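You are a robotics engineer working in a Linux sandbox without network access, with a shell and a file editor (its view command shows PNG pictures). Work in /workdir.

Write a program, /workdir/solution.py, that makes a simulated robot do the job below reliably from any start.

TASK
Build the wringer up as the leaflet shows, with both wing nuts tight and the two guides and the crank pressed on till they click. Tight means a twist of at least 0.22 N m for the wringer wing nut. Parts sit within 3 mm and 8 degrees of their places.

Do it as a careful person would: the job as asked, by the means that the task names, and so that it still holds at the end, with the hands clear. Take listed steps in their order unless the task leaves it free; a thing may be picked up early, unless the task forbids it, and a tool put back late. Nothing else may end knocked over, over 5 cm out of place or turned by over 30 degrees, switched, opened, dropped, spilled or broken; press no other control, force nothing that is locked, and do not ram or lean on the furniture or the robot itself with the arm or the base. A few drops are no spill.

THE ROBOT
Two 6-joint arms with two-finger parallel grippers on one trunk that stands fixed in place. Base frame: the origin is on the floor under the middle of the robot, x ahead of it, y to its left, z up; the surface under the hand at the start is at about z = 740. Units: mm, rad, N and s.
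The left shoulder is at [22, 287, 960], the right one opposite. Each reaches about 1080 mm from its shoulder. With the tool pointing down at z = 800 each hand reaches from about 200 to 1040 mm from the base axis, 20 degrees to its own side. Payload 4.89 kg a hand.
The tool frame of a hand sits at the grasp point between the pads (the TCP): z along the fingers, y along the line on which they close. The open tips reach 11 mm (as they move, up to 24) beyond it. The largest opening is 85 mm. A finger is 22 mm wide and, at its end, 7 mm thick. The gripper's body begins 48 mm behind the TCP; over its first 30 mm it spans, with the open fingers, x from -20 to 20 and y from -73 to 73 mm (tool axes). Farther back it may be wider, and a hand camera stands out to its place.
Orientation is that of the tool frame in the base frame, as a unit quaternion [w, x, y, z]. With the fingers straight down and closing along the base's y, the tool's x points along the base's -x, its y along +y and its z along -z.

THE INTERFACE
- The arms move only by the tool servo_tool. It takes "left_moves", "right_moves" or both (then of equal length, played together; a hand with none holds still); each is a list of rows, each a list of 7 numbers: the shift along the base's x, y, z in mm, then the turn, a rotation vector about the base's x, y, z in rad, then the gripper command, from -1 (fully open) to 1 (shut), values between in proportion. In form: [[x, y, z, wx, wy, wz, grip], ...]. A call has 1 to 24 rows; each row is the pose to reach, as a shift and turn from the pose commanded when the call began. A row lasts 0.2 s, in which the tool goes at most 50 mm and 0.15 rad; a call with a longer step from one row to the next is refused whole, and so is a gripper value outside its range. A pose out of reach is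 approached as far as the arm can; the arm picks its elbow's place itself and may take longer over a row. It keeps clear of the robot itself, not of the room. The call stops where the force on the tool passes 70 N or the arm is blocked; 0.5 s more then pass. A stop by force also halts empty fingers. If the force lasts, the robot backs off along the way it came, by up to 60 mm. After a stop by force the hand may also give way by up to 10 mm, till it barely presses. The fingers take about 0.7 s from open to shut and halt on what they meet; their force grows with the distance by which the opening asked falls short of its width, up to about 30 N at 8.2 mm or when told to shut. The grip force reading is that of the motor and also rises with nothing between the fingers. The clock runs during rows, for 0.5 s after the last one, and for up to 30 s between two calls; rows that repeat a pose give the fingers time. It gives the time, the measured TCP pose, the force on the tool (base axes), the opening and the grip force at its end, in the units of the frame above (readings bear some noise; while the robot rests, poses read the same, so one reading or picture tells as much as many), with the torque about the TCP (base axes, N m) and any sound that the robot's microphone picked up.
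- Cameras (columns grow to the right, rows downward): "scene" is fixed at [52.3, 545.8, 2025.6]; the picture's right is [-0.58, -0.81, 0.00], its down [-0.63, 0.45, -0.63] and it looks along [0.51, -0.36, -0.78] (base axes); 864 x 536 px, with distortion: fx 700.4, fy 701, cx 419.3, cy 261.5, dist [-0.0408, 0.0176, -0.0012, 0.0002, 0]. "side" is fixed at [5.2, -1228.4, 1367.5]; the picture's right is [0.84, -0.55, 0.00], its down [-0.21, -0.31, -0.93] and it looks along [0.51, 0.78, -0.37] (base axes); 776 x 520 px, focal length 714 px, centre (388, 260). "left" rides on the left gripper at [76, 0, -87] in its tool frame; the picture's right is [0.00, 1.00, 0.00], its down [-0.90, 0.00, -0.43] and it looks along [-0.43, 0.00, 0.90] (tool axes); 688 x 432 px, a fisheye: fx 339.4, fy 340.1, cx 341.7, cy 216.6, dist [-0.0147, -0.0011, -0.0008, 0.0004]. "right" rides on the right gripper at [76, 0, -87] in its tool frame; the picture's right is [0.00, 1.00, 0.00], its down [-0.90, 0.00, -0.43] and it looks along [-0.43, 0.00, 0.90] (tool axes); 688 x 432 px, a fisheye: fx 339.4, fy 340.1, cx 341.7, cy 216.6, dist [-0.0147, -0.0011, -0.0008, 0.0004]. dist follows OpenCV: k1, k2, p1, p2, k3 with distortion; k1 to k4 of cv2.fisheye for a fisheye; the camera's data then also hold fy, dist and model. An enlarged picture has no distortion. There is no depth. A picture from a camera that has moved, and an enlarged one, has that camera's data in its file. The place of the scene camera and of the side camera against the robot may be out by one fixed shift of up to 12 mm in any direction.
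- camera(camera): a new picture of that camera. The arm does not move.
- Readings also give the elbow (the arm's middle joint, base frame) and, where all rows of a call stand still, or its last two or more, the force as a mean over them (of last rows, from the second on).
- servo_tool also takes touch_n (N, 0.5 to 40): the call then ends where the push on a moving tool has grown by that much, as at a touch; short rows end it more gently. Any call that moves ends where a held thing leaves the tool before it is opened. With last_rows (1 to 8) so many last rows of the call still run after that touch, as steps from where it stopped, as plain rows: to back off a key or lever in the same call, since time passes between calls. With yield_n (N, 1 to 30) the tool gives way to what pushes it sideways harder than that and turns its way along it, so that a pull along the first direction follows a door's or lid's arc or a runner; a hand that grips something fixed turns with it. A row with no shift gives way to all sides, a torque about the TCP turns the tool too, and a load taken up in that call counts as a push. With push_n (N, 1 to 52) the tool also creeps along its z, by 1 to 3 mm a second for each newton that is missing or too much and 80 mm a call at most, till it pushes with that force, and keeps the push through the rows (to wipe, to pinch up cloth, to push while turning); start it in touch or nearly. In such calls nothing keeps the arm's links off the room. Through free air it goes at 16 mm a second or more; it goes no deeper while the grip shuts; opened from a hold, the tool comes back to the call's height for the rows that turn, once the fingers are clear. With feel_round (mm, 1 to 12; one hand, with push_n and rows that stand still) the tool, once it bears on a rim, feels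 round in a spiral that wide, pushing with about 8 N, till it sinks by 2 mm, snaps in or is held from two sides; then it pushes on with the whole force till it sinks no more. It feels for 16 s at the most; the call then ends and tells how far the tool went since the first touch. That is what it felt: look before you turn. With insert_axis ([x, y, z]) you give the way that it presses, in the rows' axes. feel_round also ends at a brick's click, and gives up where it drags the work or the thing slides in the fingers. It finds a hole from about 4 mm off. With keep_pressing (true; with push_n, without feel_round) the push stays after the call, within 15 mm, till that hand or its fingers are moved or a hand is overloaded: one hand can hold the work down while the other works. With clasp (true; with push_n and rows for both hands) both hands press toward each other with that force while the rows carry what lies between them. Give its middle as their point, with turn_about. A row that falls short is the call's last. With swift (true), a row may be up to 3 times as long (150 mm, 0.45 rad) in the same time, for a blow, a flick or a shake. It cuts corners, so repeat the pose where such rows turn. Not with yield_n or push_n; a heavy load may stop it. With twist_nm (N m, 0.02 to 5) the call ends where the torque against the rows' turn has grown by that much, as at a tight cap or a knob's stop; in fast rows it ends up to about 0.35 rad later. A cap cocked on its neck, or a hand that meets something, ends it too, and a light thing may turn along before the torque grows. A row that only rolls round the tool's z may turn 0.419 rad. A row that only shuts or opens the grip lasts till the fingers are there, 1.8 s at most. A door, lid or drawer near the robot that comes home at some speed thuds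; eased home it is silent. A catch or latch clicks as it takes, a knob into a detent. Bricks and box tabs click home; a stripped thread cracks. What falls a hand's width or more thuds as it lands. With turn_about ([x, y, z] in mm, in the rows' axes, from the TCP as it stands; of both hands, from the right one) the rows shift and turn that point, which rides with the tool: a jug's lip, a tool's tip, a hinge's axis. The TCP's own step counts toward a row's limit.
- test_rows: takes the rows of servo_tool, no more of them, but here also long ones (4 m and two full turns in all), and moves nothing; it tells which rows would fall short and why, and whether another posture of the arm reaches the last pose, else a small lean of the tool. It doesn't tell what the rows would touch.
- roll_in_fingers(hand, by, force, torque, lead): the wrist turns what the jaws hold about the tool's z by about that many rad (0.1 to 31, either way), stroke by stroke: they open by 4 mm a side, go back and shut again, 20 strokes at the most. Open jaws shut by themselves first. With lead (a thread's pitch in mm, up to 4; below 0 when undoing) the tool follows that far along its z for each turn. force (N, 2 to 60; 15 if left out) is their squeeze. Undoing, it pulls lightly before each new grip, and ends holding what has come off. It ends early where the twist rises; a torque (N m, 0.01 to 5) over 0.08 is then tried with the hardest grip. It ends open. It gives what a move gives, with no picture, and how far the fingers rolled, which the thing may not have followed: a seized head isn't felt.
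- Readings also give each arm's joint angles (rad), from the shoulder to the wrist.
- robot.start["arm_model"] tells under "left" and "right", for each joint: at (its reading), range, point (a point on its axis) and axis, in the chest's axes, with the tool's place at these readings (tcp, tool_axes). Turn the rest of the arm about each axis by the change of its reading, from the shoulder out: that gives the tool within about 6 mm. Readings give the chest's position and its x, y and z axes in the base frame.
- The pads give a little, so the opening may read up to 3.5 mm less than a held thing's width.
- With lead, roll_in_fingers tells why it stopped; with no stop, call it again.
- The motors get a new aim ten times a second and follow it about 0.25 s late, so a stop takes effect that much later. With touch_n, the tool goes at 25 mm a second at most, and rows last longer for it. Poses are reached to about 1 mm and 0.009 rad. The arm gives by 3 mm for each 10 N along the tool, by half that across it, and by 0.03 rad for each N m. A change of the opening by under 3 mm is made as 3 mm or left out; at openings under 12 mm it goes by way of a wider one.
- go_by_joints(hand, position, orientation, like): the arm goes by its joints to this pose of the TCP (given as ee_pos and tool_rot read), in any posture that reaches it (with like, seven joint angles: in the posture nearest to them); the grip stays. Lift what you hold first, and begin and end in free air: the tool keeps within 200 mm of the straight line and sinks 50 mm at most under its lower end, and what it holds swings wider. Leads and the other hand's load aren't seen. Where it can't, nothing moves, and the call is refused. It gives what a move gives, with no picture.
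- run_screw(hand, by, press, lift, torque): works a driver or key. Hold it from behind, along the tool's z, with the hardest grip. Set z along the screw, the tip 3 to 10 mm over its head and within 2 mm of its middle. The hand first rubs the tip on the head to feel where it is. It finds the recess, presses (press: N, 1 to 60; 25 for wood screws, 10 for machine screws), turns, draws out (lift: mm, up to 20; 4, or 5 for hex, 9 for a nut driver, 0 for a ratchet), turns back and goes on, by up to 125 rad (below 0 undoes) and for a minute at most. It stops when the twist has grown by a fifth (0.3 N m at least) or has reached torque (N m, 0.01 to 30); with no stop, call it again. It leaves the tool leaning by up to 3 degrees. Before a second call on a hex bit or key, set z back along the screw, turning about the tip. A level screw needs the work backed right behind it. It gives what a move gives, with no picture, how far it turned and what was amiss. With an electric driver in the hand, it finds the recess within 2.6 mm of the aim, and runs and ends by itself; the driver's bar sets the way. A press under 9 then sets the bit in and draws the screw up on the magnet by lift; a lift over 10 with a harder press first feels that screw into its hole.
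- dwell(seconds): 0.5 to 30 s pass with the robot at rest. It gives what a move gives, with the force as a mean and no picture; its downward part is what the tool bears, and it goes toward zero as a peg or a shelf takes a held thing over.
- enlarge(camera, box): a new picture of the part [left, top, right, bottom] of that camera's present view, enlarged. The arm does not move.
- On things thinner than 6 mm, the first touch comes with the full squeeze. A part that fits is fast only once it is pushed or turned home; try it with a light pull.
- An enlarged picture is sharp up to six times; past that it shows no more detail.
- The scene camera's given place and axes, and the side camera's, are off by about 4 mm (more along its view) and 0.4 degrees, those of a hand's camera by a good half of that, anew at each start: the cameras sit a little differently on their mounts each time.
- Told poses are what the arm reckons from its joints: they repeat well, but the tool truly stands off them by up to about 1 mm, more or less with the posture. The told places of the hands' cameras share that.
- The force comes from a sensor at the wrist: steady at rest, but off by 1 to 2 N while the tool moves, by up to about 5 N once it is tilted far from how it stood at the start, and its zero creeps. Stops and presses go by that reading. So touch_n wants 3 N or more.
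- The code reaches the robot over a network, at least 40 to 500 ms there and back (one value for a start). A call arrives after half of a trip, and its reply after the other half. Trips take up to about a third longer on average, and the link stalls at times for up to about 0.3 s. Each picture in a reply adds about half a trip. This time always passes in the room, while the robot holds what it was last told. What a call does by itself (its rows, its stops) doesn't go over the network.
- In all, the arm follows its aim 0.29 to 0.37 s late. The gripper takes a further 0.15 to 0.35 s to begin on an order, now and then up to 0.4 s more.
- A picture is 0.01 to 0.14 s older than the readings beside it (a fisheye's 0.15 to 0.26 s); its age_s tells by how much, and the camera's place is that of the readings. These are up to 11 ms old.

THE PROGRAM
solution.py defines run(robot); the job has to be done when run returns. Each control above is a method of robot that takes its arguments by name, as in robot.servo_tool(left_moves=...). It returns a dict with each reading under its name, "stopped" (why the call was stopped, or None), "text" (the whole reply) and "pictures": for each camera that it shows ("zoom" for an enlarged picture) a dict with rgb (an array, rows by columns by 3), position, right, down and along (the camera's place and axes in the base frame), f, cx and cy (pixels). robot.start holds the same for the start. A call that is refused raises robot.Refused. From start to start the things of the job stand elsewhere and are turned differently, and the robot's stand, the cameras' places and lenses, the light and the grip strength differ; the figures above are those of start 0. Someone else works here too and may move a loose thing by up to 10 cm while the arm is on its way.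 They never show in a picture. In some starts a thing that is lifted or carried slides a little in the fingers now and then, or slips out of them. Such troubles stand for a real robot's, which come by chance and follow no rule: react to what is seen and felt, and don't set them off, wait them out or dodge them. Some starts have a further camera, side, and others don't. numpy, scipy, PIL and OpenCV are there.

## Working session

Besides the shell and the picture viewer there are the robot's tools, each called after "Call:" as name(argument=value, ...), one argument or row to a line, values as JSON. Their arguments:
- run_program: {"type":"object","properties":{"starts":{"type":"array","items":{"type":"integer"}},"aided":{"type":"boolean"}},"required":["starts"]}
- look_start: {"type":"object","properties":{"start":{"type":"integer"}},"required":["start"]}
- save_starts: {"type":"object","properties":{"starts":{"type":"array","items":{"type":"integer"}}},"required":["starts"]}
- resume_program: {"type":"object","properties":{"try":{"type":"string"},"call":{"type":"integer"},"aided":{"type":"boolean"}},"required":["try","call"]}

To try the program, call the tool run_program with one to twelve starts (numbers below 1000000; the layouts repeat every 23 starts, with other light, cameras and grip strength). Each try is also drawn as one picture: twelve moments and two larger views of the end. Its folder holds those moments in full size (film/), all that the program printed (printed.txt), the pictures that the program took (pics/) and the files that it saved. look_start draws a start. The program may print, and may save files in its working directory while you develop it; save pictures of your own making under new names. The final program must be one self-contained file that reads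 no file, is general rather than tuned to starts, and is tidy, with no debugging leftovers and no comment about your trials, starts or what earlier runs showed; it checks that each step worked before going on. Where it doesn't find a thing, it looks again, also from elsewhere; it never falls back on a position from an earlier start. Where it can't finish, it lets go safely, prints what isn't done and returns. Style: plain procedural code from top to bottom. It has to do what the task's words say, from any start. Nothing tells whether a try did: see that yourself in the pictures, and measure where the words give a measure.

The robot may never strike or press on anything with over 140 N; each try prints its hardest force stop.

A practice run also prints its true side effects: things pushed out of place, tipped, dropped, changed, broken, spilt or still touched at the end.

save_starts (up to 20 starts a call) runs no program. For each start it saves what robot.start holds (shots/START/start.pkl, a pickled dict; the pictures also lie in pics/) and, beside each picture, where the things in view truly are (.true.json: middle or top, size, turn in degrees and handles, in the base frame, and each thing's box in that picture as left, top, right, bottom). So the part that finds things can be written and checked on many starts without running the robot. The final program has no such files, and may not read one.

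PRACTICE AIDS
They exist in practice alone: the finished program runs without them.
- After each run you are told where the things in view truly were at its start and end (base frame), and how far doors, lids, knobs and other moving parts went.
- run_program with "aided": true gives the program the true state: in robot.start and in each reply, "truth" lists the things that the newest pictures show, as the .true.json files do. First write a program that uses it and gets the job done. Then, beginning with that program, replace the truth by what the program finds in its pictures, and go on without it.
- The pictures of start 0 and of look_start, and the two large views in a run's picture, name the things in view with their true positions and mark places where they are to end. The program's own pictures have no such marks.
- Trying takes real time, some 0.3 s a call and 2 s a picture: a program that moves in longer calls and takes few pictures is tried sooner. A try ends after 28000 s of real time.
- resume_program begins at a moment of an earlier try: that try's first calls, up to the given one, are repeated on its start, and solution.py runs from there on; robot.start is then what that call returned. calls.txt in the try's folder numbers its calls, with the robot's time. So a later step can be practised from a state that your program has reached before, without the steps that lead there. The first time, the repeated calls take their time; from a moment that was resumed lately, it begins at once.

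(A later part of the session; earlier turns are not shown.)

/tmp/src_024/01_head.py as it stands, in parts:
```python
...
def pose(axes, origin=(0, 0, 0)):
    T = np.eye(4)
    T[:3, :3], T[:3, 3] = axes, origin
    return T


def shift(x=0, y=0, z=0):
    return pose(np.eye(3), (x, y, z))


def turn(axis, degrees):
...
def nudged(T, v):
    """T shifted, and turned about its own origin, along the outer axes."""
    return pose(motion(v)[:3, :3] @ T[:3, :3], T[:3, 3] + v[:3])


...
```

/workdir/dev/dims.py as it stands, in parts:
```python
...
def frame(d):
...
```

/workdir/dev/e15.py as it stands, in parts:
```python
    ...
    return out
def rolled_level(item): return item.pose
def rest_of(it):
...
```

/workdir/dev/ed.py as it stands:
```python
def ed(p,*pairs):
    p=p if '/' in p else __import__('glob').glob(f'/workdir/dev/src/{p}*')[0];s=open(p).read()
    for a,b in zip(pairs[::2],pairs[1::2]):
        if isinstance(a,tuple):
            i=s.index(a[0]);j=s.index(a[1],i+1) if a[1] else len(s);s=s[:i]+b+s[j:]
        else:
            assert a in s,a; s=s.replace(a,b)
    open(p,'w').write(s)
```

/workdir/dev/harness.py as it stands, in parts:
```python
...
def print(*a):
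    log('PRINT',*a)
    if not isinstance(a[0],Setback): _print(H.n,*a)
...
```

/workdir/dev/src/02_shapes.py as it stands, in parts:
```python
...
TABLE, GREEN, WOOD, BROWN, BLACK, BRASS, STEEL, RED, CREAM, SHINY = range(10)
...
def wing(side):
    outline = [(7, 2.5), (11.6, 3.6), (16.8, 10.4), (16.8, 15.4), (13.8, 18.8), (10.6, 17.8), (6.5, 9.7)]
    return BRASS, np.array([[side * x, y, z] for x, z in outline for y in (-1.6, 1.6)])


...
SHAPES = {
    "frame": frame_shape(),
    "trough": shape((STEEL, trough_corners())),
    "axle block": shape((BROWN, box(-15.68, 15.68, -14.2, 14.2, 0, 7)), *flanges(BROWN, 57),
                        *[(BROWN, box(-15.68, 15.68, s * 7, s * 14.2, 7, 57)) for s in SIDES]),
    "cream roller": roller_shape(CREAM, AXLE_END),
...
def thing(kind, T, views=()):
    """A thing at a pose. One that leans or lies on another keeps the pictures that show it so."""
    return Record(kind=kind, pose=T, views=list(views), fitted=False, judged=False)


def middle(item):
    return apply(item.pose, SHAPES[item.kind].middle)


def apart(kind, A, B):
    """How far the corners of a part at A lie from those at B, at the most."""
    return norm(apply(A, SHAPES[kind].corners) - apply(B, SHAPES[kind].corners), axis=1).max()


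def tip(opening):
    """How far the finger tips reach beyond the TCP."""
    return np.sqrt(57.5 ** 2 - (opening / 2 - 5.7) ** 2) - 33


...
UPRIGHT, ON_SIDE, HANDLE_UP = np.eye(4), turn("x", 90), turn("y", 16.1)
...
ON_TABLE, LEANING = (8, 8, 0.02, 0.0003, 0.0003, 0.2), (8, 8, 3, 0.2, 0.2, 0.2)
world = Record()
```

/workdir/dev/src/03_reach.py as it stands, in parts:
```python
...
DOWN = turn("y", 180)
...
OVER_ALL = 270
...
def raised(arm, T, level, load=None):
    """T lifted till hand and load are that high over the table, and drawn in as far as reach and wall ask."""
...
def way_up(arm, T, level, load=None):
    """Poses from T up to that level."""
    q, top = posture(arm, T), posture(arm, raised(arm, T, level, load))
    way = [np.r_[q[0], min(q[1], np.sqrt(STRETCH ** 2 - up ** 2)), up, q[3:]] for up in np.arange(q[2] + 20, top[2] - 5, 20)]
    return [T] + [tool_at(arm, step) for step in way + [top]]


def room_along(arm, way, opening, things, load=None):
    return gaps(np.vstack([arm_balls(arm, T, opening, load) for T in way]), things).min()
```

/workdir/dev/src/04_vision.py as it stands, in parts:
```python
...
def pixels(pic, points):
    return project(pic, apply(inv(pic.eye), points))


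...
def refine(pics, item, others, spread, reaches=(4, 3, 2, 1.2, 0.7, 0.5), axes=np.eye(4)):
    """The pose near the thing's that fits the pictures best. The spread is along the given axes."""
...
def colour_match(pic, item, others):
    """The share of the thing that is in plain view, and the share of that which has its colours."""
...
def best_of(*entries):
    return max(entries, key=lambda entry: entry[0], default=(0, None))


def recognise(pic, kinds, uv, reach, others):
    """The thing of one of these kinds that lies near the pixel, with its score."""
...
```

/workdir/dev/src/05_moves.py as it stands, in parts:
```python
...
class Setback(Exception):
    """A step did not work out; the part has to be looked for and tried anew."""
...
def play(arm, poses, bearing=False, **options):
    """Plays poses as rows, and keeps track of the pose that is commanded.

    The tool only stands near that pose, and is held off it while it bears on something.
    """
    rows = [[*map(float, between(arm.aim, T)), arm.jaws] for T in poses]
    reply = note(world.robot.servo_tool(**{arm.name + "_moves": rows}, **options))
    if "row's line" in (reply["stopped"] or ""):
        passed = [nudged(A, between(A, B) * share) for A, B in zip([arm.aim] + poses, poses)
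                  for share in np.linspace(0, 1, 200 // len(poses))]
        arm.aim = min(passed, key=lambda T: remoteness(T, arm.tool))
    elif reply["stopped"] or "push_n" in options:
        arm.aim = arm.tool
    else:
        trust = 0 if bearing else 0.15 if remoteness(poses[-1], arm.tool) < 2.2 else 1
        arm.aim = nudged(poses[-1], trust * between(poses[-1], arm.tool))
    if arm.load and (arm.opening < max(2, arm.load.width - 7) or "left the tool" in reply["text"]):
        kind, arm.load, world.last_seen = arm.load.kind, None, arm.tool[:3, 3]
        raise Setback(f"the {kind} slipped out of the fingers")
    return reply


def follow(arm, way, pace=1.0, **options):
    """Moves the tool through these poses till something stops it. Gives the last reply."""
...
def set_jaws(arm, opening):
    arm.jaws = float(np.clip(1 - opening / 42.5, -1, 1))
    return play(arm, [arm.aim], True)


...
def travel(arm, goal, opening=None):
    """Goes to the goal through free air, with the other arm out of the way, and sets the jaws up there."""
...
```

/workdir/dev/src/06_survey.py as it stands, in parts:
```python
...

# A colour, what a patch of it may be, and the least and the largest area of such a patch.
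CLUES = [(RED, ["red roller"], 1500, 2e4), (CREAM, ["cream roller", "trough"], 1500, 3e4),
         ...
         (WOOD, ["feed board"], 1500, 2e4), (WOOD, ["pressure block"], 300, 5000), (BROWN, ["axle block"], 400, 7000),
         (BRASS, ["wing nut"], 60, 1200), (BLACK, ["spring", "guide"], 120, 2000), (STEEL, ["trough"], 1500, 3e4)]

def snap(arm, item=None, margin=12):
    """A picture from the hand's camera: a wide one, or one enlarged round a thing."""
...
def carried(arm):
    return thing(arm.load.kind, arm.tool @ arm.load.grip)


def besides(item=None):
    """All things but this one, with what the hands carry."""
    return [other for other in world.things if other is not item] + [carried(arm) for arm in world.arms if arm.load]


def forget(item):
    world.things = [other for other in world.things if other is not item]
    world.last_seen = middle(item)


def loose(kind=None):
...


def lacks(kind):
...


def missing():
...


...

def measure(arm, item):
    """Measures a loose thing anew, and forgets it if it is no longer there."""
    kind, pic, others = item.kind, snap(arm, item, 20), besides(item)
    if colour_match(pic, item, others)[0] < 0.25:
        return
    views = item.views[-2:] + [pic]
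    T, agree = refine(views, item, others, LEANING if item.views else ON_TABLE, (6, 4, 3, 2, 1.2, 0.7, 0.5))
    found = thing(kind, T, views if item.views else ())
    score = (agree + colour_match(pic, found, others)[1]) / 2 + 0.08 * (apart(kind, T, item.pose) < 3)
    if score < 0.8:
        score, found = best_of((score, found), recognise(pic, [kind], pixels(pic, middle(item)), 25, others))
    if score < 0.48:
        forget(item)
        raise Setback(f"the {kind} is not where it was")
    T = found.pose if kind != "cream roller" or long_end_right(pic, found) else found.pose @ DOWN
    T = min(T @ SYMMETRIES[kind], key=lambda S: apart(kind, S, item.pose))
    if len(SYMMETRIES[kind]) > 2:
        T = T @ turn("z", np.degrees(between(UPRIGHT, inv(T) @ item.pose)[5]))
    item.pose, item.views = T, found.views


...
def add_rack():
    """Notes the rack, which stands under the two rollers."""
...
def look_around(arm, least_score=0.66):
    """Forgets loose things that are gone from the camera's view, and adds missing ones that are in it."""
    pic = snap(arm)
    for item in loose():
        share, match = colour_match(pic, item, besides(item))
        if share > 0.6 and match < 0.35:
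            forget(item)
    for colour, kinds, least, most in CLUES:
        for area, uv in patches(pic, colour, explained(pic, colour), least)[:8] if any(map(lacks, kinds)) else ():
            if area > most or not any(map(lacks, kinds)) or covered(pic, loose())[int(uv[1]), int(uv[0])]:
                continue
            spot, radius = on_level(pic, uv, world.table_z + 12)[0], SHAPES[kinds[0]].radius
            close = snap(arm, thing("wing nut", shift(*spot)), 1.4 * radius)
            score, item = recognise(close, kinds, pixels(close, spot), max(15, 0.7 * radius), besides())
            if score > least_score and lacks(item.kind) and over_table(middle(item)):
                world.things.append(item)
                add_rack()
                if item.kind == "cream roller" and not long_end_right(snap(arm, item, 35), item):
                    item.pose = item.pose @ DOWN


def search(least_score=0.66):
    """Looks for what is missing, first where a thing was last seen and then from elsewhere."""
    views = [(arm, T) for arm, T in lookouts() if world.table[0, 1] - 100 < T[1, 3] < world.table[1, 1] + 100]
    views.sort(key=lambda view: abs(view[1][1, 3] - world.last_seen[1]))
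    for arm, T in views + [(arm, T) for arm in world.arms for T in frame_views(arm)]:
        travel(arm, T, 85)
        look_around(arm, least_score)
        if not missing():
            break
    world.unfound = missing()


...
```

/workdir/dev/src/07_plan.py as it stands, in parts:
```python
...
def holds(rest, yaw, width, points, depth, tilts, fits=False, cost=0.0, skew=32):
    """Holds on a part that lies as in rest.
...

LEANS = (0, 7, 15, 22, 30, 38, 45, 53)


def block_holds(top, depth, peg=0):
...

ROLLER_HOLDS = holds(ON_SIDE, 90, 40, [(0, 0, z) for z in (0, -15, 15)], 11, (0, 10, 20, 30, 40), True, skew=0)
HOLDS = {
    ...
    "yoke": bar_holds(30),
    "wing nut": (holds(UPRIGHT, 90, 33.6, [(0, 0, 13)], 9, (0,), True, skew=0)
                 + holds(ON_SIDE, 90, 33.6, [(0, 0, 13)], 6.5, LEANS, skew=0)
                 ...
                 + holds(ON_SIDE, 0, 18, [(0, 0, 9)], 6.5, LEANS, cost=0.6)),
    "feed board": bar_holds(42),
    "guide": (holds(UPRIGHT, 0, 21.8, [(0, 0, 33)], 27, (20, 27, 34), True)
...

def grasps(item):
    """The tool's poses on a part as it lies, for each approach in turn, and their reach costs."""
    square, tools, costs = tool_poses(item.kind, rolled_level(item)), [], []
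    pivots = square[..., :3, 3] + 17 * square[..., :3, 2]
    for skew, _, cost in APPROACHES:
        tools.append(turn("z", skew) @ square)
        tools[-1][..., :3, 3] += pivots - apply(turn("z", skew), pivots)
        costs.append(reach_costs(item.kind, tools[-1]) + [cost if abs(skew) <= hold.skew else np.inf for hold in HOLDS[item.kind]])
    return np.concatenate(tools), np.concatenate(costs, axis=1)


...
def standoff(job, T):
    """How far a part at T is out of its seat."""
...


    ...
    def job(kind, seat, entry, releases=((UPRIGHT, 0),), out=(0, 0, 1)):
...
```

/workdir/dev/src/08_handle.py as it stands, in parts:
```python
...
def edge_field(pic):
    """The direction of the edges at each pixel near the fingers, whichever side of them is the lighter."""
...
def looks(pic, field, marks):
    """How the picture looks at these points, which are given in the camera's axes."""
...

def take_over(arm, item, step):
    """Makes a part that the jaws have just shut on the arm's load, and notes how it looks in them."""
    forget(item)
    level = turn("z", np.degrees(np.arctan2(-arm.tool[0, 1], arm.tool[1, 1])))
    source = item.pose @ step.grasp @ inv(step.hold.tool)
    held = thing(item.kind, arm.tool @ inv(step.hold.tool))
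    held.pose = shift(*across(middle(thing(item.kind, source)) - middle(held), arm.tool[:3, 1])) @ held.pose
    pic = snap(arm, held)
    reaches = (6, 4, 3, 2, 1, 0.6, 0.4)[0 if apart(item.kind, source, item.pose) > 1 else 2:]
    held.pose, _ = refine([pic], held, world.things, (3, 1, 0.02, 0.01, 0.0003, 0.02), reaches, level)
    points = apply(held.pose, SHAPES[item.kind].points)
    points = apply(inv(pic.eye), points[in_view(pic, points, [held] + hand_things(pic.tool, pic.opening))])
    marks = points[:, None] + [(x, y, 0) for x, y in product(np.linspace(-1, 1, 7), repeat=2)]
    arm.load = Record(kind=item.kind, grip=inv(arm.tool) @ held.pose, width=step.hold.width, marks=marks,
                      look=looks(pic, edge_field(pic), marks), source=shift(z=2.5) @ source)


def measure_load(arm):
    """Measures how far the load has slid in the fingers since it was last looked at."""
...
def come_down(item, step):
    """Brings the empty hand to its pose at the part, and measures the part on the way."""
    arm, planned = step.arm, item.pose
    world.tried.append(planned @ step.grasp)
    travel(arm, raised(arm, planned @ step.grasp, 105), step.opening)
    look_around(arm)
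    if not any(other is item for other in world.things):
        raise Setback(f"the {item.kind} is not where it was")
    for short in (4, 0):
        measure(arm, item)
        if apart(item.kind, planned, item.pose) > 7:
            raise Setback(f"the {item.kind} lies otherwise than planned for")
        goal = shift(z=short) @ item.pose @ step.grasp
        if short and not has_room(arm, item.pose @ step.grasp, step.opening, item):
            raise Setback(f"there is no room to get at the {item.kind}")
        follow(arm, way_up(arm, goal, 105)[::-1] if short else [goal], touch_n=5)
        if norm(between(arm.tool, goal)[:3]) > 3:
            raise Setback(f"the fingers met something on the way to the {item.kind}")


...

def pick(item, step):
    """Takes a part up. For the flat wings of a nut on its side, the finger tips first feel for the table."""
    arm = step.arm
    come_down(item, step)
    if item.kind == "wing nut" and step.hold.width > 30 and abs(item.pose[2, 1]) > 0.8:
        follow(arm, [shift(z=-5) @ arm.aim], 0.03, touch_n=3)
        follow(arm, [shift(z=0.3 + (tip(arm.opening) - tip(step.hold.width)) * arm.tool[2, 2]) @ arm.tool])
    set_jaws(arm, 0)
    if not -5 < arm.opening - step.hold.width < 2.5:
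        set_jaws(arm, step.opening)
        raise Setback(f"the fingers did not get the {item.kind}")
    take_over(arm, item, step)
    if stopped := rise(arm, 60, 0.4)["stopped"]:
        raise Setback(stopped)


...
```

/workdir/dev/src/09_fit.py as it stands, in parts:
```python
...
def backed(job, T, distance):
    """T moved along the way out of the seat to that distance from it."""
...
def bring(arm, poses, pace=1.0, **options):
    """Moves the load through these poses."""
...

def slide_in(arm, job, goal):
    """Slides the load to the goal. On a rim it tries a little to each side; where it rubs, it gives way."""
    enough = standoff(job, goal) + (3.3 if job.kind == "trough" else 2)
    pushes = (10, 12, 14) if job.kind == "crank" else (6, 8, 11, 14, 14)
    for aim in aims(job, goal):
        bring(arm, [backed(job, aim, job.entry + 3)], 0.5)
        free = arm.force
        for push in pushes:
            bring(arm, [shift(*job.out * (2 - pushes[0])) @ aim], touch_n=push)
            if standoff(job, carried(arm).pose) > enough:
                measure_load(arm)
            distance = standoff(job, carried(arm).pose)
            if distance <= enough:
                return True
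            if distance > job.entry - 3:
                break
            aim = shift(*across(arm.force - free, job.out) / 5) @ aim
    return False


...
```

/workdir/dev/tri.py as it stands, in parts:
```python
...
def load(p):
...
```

```bash
cd /workdir/dev; cp -r src /tmp/src_029; python3 - <<'E'
from ed import ed
ed('07',
('''    "wing nut": (holds(UPRIGHT, 90''','''    "feed board": bar_holds'''),
'''    "wing nut": (holds(UPRIGHT, 90, WING_SPAN, [(0, 0, 13)], 9, (0,), True, skew=0)
                 + holds(ON_SIDE, 90, WING_SPAN, [(0, 0, 13)], 6.5, LEANS[3:], skew=0)
                 + holds(ON_SIDE, 90, WING_SPAN, [(0, 0, 13)], 6.5, LEANS[:3], cost=1.5, skew=0)
                 + holds(turn("x", 121), 90, WING_SPAN, [(0, 0, 12)], 4, LEANS, cost=1, skew=0)
                 + holds(turn("x", 180), 90, WING_SPAN, [(0, 0, 13)], 4.5, LEANS[4:], cost=1, skew=0)
                 + holds(ON_SIDE, 0, 18, [(0, 0, 9)], 6.5, LEANS)
                 + rolled_nut_holds(1) + rolled_nut_holds(-1)),
''',
'''ROLLER_HOLDS = ''','''def rolled_nut_holds(side):
    """Holds on a nut that has rolled onto one wing. Level jaws would only roll it on by its wing tips."""
    return (holds(ON_SIDE @ turn("z", side * 11), 90, WING_SPAN, [(0, 0, 11.7)], 3.2, (38, 45), cost=1.5, skew=0)
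            + holds(ON_SIDE @ turn("z", side * 19), 0, 18, [(0, 0, 9)], 6.5, (0, 7), cost=0.3))


ROLLER_HOLDS = ''',
'LEANS = (0, 7, 15, 22, 30, 38, 45, 53)\n','LEANS = (0, 7, 15, 22, 30, 38, 45, 53)\nWING_SPAN = 33.6\n',
('def rolled_level','def grasps'),'',
'rolled_level(item)','item.pose')
ed('08',
('def pick(item, step):','    take_over(arm, item, step)\n    if stopped'),
'''def shut_on(item, step):
    """Shuts the jaws, and tells whether they got the part.

    Between the wings of a nut they may end on its hub. For the wing tips of a lying nut,
    the fingers first feel for the table, and try the grip before they shut hard.
    """
    arm, width, give = step.arm, step.hold.width, 9.5 if item.kind == "wing nut" else 5
    if width == WING_SPAN and abs(item.pose[2, 1]) > 0.8:
        follow(arm, [shift(z=-7) @ arm.aim], 0.03, touch_n=3)
        dip = (tip(arm.opening) - tip(width)) * arm.tool[2, 2] - (arm.opening - width) / 2 * abs(arm.tool[2, 1])
        follow(arm, [shift(z=dip + 0.2) @ arm.tool])
        set_jaws(arm, width - 3)
        if arm.opening < width - 1.5:
            return False
    set_jaws(arm, 0)
    return -give < arm.opening - width < 2.5


def pick(item, step):
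    arm = step.arm
    come_down(item, step)
    if not shut_on(item, step):
        set_jaws(arm, step.opening)
        raise Setback(f"the fingers did not get the {item.kind}")
''',
'''    held = thing(item.kind, arm.tool @ inv(step.hold.tool))
''','''    between_wings = (step.hold.width - arm.opening) * (item.kind == "wing nut")
    held = thing(item.kind, arm.tool @ inv(step.hold.tool) @ shift(z=between_wings / 2))
''',
'width=step.hold.width, marks=marks,\n                      look=looks(pic, edge_field(pic), marks), source','width=step.hold.width, shut=arm.opening,\n                      marks=marks, look=looks(pic, edge_field(pic), marks), source')
ed('05','max(2, arm.load.width - 7)','max(2, arm.load.shut - 9)')
ed('02','fitted=False, judged=False)','sure=True, fitted=False, judged=False)')
ed('06',
('def measure(arm, item):','    T = found.pose if kind'),
'''def measure(arm, item, least_score=0.48):
    """Measures a loose thing anew, and forgets it if it is no longer there or turns out to be another."""
    kind, pic, others = item.kind, snap(arm, item, 20), besides(item)
    if colour_match(pic, item, others)[0] < 0.25:
        return
    views = item.views[-2:] + [pic]
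    T, agree = refine(views, item, others, LEANING if item.views else ON_TABLE, (6, 4, 3, 2, 1.2, 0.7, 0.5))
    found = thing(kind, T, views if item.views else ())
    trust = 0.08 * (apart(kind, T, item.pose) < 3) if item.sure and kind != "wing nut" else -0.15
    score = (agree + colour_match(pic, found, others)[1]) / 2 + trust
    if score < 0.8:
        kinds = LOOK_ALIKE if kind in LOOK_ALIKE else [kind]
        score, found = best_of((score, found), recognise(pic, kinds, pixels(pic, middle(item)), 25, others))
    if score < least_score or found.kind != kind:
        forget(item)
        if score > 0.75 and lacks(found.kind):
            world.things.append(found)
        raise Setback(f"the {kind} is not where it was")
''',
'''# A colour, what a patch''','''LOOK_ALIKE = ["spring", "guide"]

# A colour, what a patch''',
'(BLACK, ["spring", "guide"], 120, 2000)','(BLACK, LOOK_ALIKE, 120, 2000)',
'''                world.things.append(item)
                add_rack()''','''                item.sure = score > 0.87
                world.things.append(item)
                add_rack()''',
'def search(least_score=0.66):','''def make_sure(item, least_score):
    """Takes a closer look at a thing that was not clearly seen."""
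    arm = min(world.arms, key=lambda arm: norm(middle(item) - arm.base))
    heading = np.degrees(np.arctan2(*(middle(item) - arm.base)[1::-1]))
    view = shift(*middle(item)) @ turn("z", heading) @ turn("y", -22) @ DOWN @ shift(z=-170)
    low = raised(arm, view, 150)
    travel(arm, low if room_along(arm, way_up(arm, low, OVER_ALL), 85, world.things) > 25 else raised(arm, view, OVER_ALL), 85)
    try:
        measure(arm, item, least_score)
        item.sure = True
    except Setback as setback:
        print(setback)


def search(least_score=0.66):''',
'''        look_around(arm, least_score)
        if not missing():''','''        look_around(arm, least_score)
        for item in loose():
            if not item.sure:
                make_sure(item, least_score)
        if not missing():''')
ed('08','''        if apart(item.kind, planned, item.pose) > 7:''','''        if apart(item.kind, planned, item.pose) > 7 or norm(planned[2, :3] - item.pose[2, :3]) > 0.2:''')
ed('09',
('def slide_in','    pushes = '),
'''def wiggle(arm, job, aim):
    """Wiggles a long part under a light push, so that both of its ends find their way in."""
    low = inv(world.frame.pose) @ backed(job, aim, standoff(job, carried(arm).pose) - 3.5)
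    waves = np.sin(np.linspace(0, 2 * np.pi, 45)[1:, None] * (5, 2, 0, 0, 0, 3)) * (1.3, 2.8, 0, 0, 0, 0.018)
    bring(arm, [world.frame.pose @ nudged(low, wave) for wave in waves], bearing=True)


def slide_in(arm, job, goal):
    """Slides the load to the goal. On a rim it tries a little to each side; where it rubs, it gives way."""
    enough = standoff(job, goal) + (1.3 if job.kind == "trough" else 2)
''',
'''            if standoff(job, carried(arm).pose) > enough:
                measure_load(arm)
''','''            if standoff(job, carried(arm).pose) > enough and SHAPES[job.kind].radius > 80 and push < 14:
                wiggle(arm, job, aim)
                bring(arm, [shift(*job.out * -4) @ aim], touch_n=push)
            if standoff(job, carried(arm).pose) > enough:
                measure_load(arm)
''')
E
grep -n "max(2, arm.load" src/05*; cat p8.py
```

```text
37:    if arm.load and (arm.opening < max(2, arm.load.shut - 9) or "left the tool" in reply["text"]):
from p1 import *
def show(p): return f'{p.cost:.1f}'+''.join(('LR'[c[0]] if k%2==0 else '>')+f'{np.degrees(np.arccos(min(1,-T[2,2]))):.0f}' for k,(c,T) in enumerate(zip(p.chain,p.tools)))
def room(t,p): return room_along(p.arm,way_up(p.arm,t.pose@p.grasp,OVER_ALL),p.opening,besides(t))
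def get(t,job,early,o):
    for k in range(3):
        c=access(t,besides(t));s=plan_shove(t) if c>9 else None
        if not s or s.cost+4>c:
            p=plan(t,job,early)
            if p and (early or approach(t,p.chain[0][2])[2] or room(t,p)<6): o.append(f"{'*'*early}{job.kind[:4]}:{show(p)}/k{approach(t,p.chain[0][2])[0]}/r{room(t,p):.0f}")
            if p: return p
        if not s: break
        o.append(f'{job.kind[:4]}:SHOVE{s.stroke[:2].round()}{s.cost:.1f}{s.arm.name[0]}{np.degrees(np.arccos(-(t.pose@s.grasp)[2,2])):.0f}o{s.opening}/r{room(t,s):.0f}');t.pose=s.result
    o.append(job.kind[:4]+':NONE')
for i in map(int,sys.argv[1:]):
    setup(i);o=[];t0=time.time();world.jobs=list_jobs()
    for t in loose():
        job=[j for j in world.jobs if j.kind==t.kind][-1];later=access(t,built_before(job))
        if later==np.inf or later>2.5 and later>access(t,besides(t))+2:
            p=get(t,job,True,o)
            if p: t.pose=shift(z=-2.5)@p.goal
    for job in world.jobs:
        t=min(loose(job.kind),key=lambda t:access(t,besides(t)))
        get(t,job,False,o)
        t.pose=job.seat;t.fitted=True
        if job.kind=='wing nut': world.things.append(thing('wings',job.seat))
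    print(i,int(world.frame.pose[1,3]),f'{time.time()-t0:.0f}s',*o,flush=True)
```

```bash
cd /workdir/dev; ls; wc -l src/*
```

```text
c1.py
c2.py
c3.py
c4.py
c5.py
cal.pkl
cal2.pkl
col.pkl
d2.py
dims.py
dry.py
e1.py
e10.py
e11.py
e12.py
e13.py
e14.py
e15.py
e2.py
e3.py
e4.py
e5.py
e6.py
e7.py
e8.py
e9.py
ed.py
f1.py
f2.py
f3.py
f4.py
fitdims.py
geo.py
harness.py
k1.py
lay.py
lay2.py
lg.sh
lib0.py
mk.py
mk.sh
mkstate.py
p1.py
p2.py
p3.py
p4.py
p5.py
p6.py
p7.py
p8.py
p9.py
src
t1.py
t10.py
t11.py
t12.py
t13.py
t14.py
t15.py
t16.py
t17.py
t18.py
t2.py
t3.py
t4.py
t5.py
t6.py
t7.py
t8.py
t9.py
tl.py
tri.py
tries.py
   72 src/01_head.py
  178 src/02_shapes.py
  126 src/03_reach.py
  344 src/04_vision.py
   98 src/05_moves.py
  228 src/06_survey.py
  363 src/07_plan.py
  147 src/08_handle.py
  190 src/09_fit.py
  117 src/10_run.py
 1863 total
```

```bash
cd /workdir/dev; cat mk.sh; cat mk.py; cat harness.py; cat e14.py; cat lg.sh
```

```text
#!/bin/bash
cd /workdir/dev; cat src/*.py "$@" > ../solution.py
#!/usr/bin/env python3
# mk.py JOBS [state.pkl|-] [extra.py]
import sys,glob,base64,zlib
s=''.join(open(f).read() for f in sorted(glob.glob('/workdir/dev/src/*.py')))+'\n'+open('/workdir/dev/harness.py').read()
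st=base64.b64encode(zlib.compress(open(sys.argv[2],'rb').read())) if len(sys.argv)>2 and sys.argv[2]!='-' else None
s+='\nafter=None\n'+(open(sys.argv[3]).read() if len(sys.argv)>3 else '')
s+=f'\ndef run(robot): dev_run(robot,{sys.argv[1]},{st!r},after)\n'
compile(s,'s','exec');open('/workdir/solution.py','w').write(s)
# ================= development harness
import pickle,json,time,traceback,base64,zlib
np.set_printoptions(precision=2,suppress=True,linewidth=220)
H=Record(n=0,t=0,truth={},log=None,k=0,end=time.time()+3000,drop=0,rng=np.random.default_rng(1))
def log(*a):
    H.log.write(f'[{H.n} {H.t:.0f}] '+' '.join(str(x) for x in a)+'\n');H.log.flush()
class Spy:
    def __init__(s,r): s.r=r;s.start=r.start;s.Refused=r.Refused
    def __getattr__(s,name):
        def f(**k):
            if time.time()>H.end: raise TimeoutError()
            for a in getattr(world,'arms',()):
                rows=k.get(a.name+'_moves')
                if rows and a.load and len(k)==1 and len(rows)>3 and norm(rows[-1][:3])>25 and H.rng.random()<H.drop:
                    j=H.rng.integers(0,len(rows)-2);rows+=[list(rows[-1]) for _ in range(min(4,24-len(rows)))]
                    for row in rows[j:j+3]: row[6]=1-(a.opening+12)/42.5
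                    log('DROP',a.load.kind,(a.tool[:3,3]+rows[j+1][:3]).round())
            r=getattr(s.r,name)(**k);H.n+=1;H.t=r.get('time_s',H.t)
            if 'truth' in r and name!='servo_tool': H.truth=r['truth']
            extra=[l for l in r['text'].split('\n') if not l.startswith(('left_','right_','time_s','chest','truth')) and l.strip() and 'joints allow' not in l and 'hardest press' not in l and 'stops so far' not in l and name not in('enlarge','camera')]
            o={a:b for a,b in k.items() if not a.endswith('moves') and a not in('box','camera')}
            if extra or o:
                h='left' if 'left_moves' in k or k.get('hand')=='left' else 'right'
                log('  ',name[:5],o,r.get(h+'_ee_pos'),'F',r.get(h+'_ft_force'),'M',r.get(h+'_ft_torque'),'w',r.get(h+'_opening'),' | '.join(extra).replace("the force on the tool changed by as much as was asked; the commanded pose now lies on the row's line, as far along as the tool got",'TOUCH')[:300])
            return r
        return f
def mm(v): return np.round(v*np.array([1,1,1,57.3,57.3,57.3]),2)
def draw(pic,items,others,name):
    im=pic.rgb[:,:,::-1].copy()
    for it in items:
        P,uv,n,c=outline(pic,it.kind,inv(pic.eye)@it.pose,[o for o in others if o is not it]+hand_things(pic.tool,pic.opening))
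        if len(P)<3: continue
        o,w=find_edges(pic,uv,n,c,np.full(len(P),4.))
        for a,b in zip(uv,w): cv2.circle(im,(int(a[0]*8),int(a[1]*8)),10,(255,255,0) if b>.2 else (0,0,255),-1,cv2.LINE_AA,3)
    cv2.putText(im,f'{H.n} {name}',(5,28),0,.9,(255,255,255),2);cv2.imwrite(f'v{H.n:04d}_{name.split()[0]}.jpg',im)
def wrap(name):
    def deco(g):
        f=globals()[name];globals()[name]=lambda *a,**k:g(f,*a,**k)
    return deco
def true_err(it):
    c=[np.array(t['centre']) for t in H.truth if it.kind.split()[-1] in t['name'] and it.kind.split()[0] in t['name']]
    return (middle(it)-min(c,key=lambda p:norm(p-middle(it)))).round(1) if c else None
@wrap('picture')
def _(f,arm,shot):
    p=f(arm,shot);p.rgb=shot['rgb'];H.pic=p
    cv2.imwrite(f'r{H.n:04d}.png',shot['rgb'][:,:,::-1])
    pickle.dump((dict(shot,rgb=None),arm,world.things),open(f'r{H.n:04d}.pkl','wb'));return p
@wrap('refine')
def _(f,*a,**k):
    r=f(*a,**k);H.agree=round(r[1],2);return r
@wrap('recognise')
def _(f,pic,kinds,*a):
    s,it=f(pic,kinds,*a);log('recognise',kinds,round(s,2),it and (it.kind,middle(it).round(),true_err(it),it.pose[2,:3]),'LEAN'*bool(it and it.views))
    if world.surveyed and s>.44: draw(pic,[it],world.things,f'r {it.kind} {s:.2f}')
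    return s,it
@wrap('in_seat')
def _(f,arm,job):
    n=H.n;r=f(arm,job);log('seat',job.kind,r,H.n-n,H.agree,np.round(colour_match(H.pic,thing(job.kind,job.seat),besides(job.part)),2),'true',true_err(thing(job.kind,job.seat)));return r
@wrap('calibrate')
def _(f,*a):
    r=f(*a);log('cal',mm(between(np.eye(4),r[0])),r[1][:3,3],round(r[2],2),world.table.ravel());return r
@wrap('look_around')
def _(f,arm,*a):
    m=missing();f(arm,*a)
    if m or missing(): log('missing',missing())
@wrap('measure')
def _(f,arm,it):
    T=it.pose
    try: f(arm,it)
    finally: log('measure',it.kind,H.agree,np.round(colour_match(H.pic,it,besides(it)),2),mm(between(T,it.pose)),'true',true_err(it));draw(H.pic,[it],world.things,'m '+it.kind)
@wrap('measure_load')
def _(f,arm,*a):
    T=arm.load.grip@shift(*SHAPES[arm.load.kind].middle)
    H.agree=0
    try: H.agree=round(f(arm,*a),2)
    finally:
        if arm.load: it=carried(arm);log('load',it.kind,H.agree,np.round(colour_match(H.pic,it,world.things),2),mm(between(T,arm.load.grip@shift(*SHAPES[it.kind].middle))),'w',arm.opening,'F',arm.force,'true',true_err(it));draw(H.pic,[it],world.things,'l '+it.kind)
@wrap('sight_frame')
def _(f,arm):
    E=f(arm);F=E@world.frame.pose;p=arm.tool[:3,3];log('frame',H.agree,(apply(F@inv(arm.frame),p)-p).round(2),mm(between(arm.frame,F))[3:]);draw(H.pic,[thing('frame',F)],besides(world.frame)+([carried(arm)] if arm.load else []),'f');return E
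@wrap('pick')
def _(f,it,s):
    log('PICK',it.kind,middle(it).round(),s.arm.name,round(s.cost,1),'k',approach(it,s.chain[0][2])[0],[posture(world.arms[c[0]],T)[3:].round().tolist() for c,T in zip(s.chain,s.tools)]);f(it,s)
@wrap('shove')
def _(f,it,s):
    log('SHOVE',it.kind,middle(it).round(),s.arm.name,round(s.cost,1),s.stroke.round(),s.opening,'to',middle(thing(it.kind,s.result)).round());f(it,s)
@wrap('set_jaws')
def _(f,arm,w):
    r=f(arm,w)
    if w==0: log('shut',arm.opening)
    return r
@wrap('let_go')
def _(f,arm,*a):
    it=f(arm,*a);M=inv(arm.frame)@it.pose;log('let go',it.kind,M[:3,3],'tilt',np.degrees(M[:2,2]).round(1));return it
@wrap('take_over')
def _(f,arm,it,s):
    f(arm,it,s);it=carried(arm);M=shift(*SHAPES[it.kind].middle);log('take',H.agree,mm(between(inv(s.hold.tool)@M,arm.load.grip@M)),'w',arm.opening,'true',true_err(it));draw(H.pic,[it],world.things,'t '+it.kind)
_print=print
def print(*a):
    log('PRINT',*a)
    if not isinstance(a[0],Setback): _print(H.n,*a)
each=None
def save_state(k):
    world.calls=H.n
    pickle.dump({a:b for a,b in vars(world).items() if a!='robot'},open(f'state{k}.pkl','wb'));log('STATE',k,'call',H.n)
def dev_run(robot,jobs,state=None,after=None):
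    H.log=open('log.txt','w');robot=Spy(robot);t0=time.time()
    try:
        if state: vars(world).update(pickle.loads(zlib.decompress(base64.b64decode(state))));world.robot=robot;note(robot.start);H.n=getattr(world,'calls',263);[setattr(a,'aim',a.tool) for a in world.arms if not hasattr(a,'aim')]
        else: begin(robot);assert survey()
        world.jobs=list_jobs()
        for k in jobs:
            save_state(k);job=world.jobs[k];log('=====',k,job.kind)
            if not do(job): print('FAILED',k,job.kind);break
            if each: each(k)
        save_state(99)
        if after: after()
        leave()
    except Exception as e: print([(f.name,f.lineno) for f in traceback.extract_tb(e.__traceback__) if f.name not in('_','<lambda>')][:9],repr(e))
    print('real',round(time.time()-t0),'cpu',round(time.process_time()))
def outside(p,half=70,tag='s',cams=('side','scene')):
    """zoomed picture of a fixed camera round a point"""
    for c in cams:
        try:
            if not hasattr(H,c): setattr(H,c,world.robot.camera(camera=c)['pictures'][c])
        except Exception: continue
        s=getattr(H,c);q=apply(inv(camera_pose(s)),p);uv=q[:2]/q[2]*s['f']+[s['cx'],s['cy']];h=half*s['f']/q[2]
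        r=world.robot.enlarge(camera=c,box=[int(uv[0]-1.5*h),int(uv[1]-h),int(uv[0]+1.5*h),int(uv[1]+h)])
        cv2.imwrite(f'v{H.n:04d}_{tag}.jpg',r['pictures']['zoom']['rgb'][:,:,::-1]);return
def tru(word): log('TRUE',[(t['name'].split()[-1],t['centre'],t['yaw'],t['tilt']) for t in H.truth if word in t['name'] and t['centre'][2]>775])
TROUGHS={0: [661.0, -141.0], 1: [674.0, 11.0], 2: [684.0, 78.0], 3: [690.0, -140.0], 4: [676.0, 49.0], 5: [676.0, -273.0], 6: [680.0, -243.0], 7: [632.0, 21.0], 8: [695.0, 385.0], 9: [644.0, -91.0], 10: [644.0, 51.0], 11: [690.0, 71.0], 12: [653.0, -145.0], 13: [649.0, -89.0], 14: [731.0, -68.0], 15: [675.0, -103.0], 16: [687.0, -96.0], 17: [716.0, -162.0], 18: [681.0, -46.0], 19: [674.0, -29.0]}
DROPS=(6,13,14)
_do=do
def do(job):
    c=[t['centre'][:2] for t in world.robot.start['truth'] if 'trough' in t['name']][0];L=min(TROUGHS,key=lambda i:norm(np.subtract(TROUGHS[i],c)))
    if L not in DROPS: return _do(job)
    H.rng=np.random.default_rng(int(time.time())+L);H.end=time.time()+1900
    kinds=['wing nut']*3+['guide','spring','pressure block','axle block']*2+['crank','crank','yoke','feed board','trough','red roller','cream roller']
    for kind in ['wing nut']+list(H.rng.permutation(kinds))+list(H.rng.permutation(kinds)):
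        kind=str(kind)
        if not loose(kind): continue
        item=loose(kind)[H.rng.integers(len(loose(kind)))];rest=[t for t in loose(kind) if t is not item];job=last_job(item)
        H.drop=.55;world.tried=[];log('=====',99,kind);n=0;ok='LOOP'
        for attempt in range(10):
            try:
                for a in world.arms:
                    if a.load: put_back(a)
                for s in (.66,.6,.45):
                    if len(loose(kind))<=len(rest): search(s)
                c=sorted(loose(kind),key=lambda t:-min([norm(middle(t)-middle(u)) for u in rest]+[999]))
                if len(c)<=len(rest): ok='LOST';break
                if 'roller' in kind or H.rng.random()<.4 and H.drop:
                    step=plan(c[0],job)
                    if not step: ok='NOWAY';break
                    pick(c[0],step)
                    if H.drop: rise(step.arm,250,.7)
                    H.drop=0;put_back(step.arm);ok='OK';break
                k=H.k
                if not advance(c[0],job,True): ok='NOWAY';break
                if H.k>k: ok='OK';break
            except Setback as e:
                print(e)
                if 'slipped' in str(e): H.drop=0;n+=1
        log('RESULT',kind,ok,n,attempt)
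        if ok!='OK':
            for a in world.arms: park(a)
            outside(world.frame.pose[:3,3],420,'o',('scene',));log('TRUE',[(t['centre'],t['yaw'],t['tilt']) for t in H.truth if kind.split()[-1] in t['name']])
@wrap('put')
def _(f,*a): f(*a);H.k+=1
#!/bin/bash
# lg.sh RUN[_START] [from-pattern] [width]: compact log
r=${1%%_*}; s=${1#*_}; [ "$s" = "$1" ] && s='*'
sed -n "/${2:-STATE}/,\$p" /workdir/runs/$(printf %03d $r)_start$s/log.txt | grep -v -e "touch_n': 5" -e STATE | sed -e 's/stopped in row \([0-9]*\) ([a-z]* hand)://' -e "s/servo {'touch_n': \([0-9.]*\)}/t\1/" -e 's/, / /g' -e 's/  */ /g' -e 's/\[ /[/g' -e 's/ \]/]/g' -e 's/array//g' -e 's/^\[\([0-9]*\) [0-9]*\]/\1/' -e "s/{'hand.*torque': [0-9.]*}//" | cut -c1-${3:-200}
```

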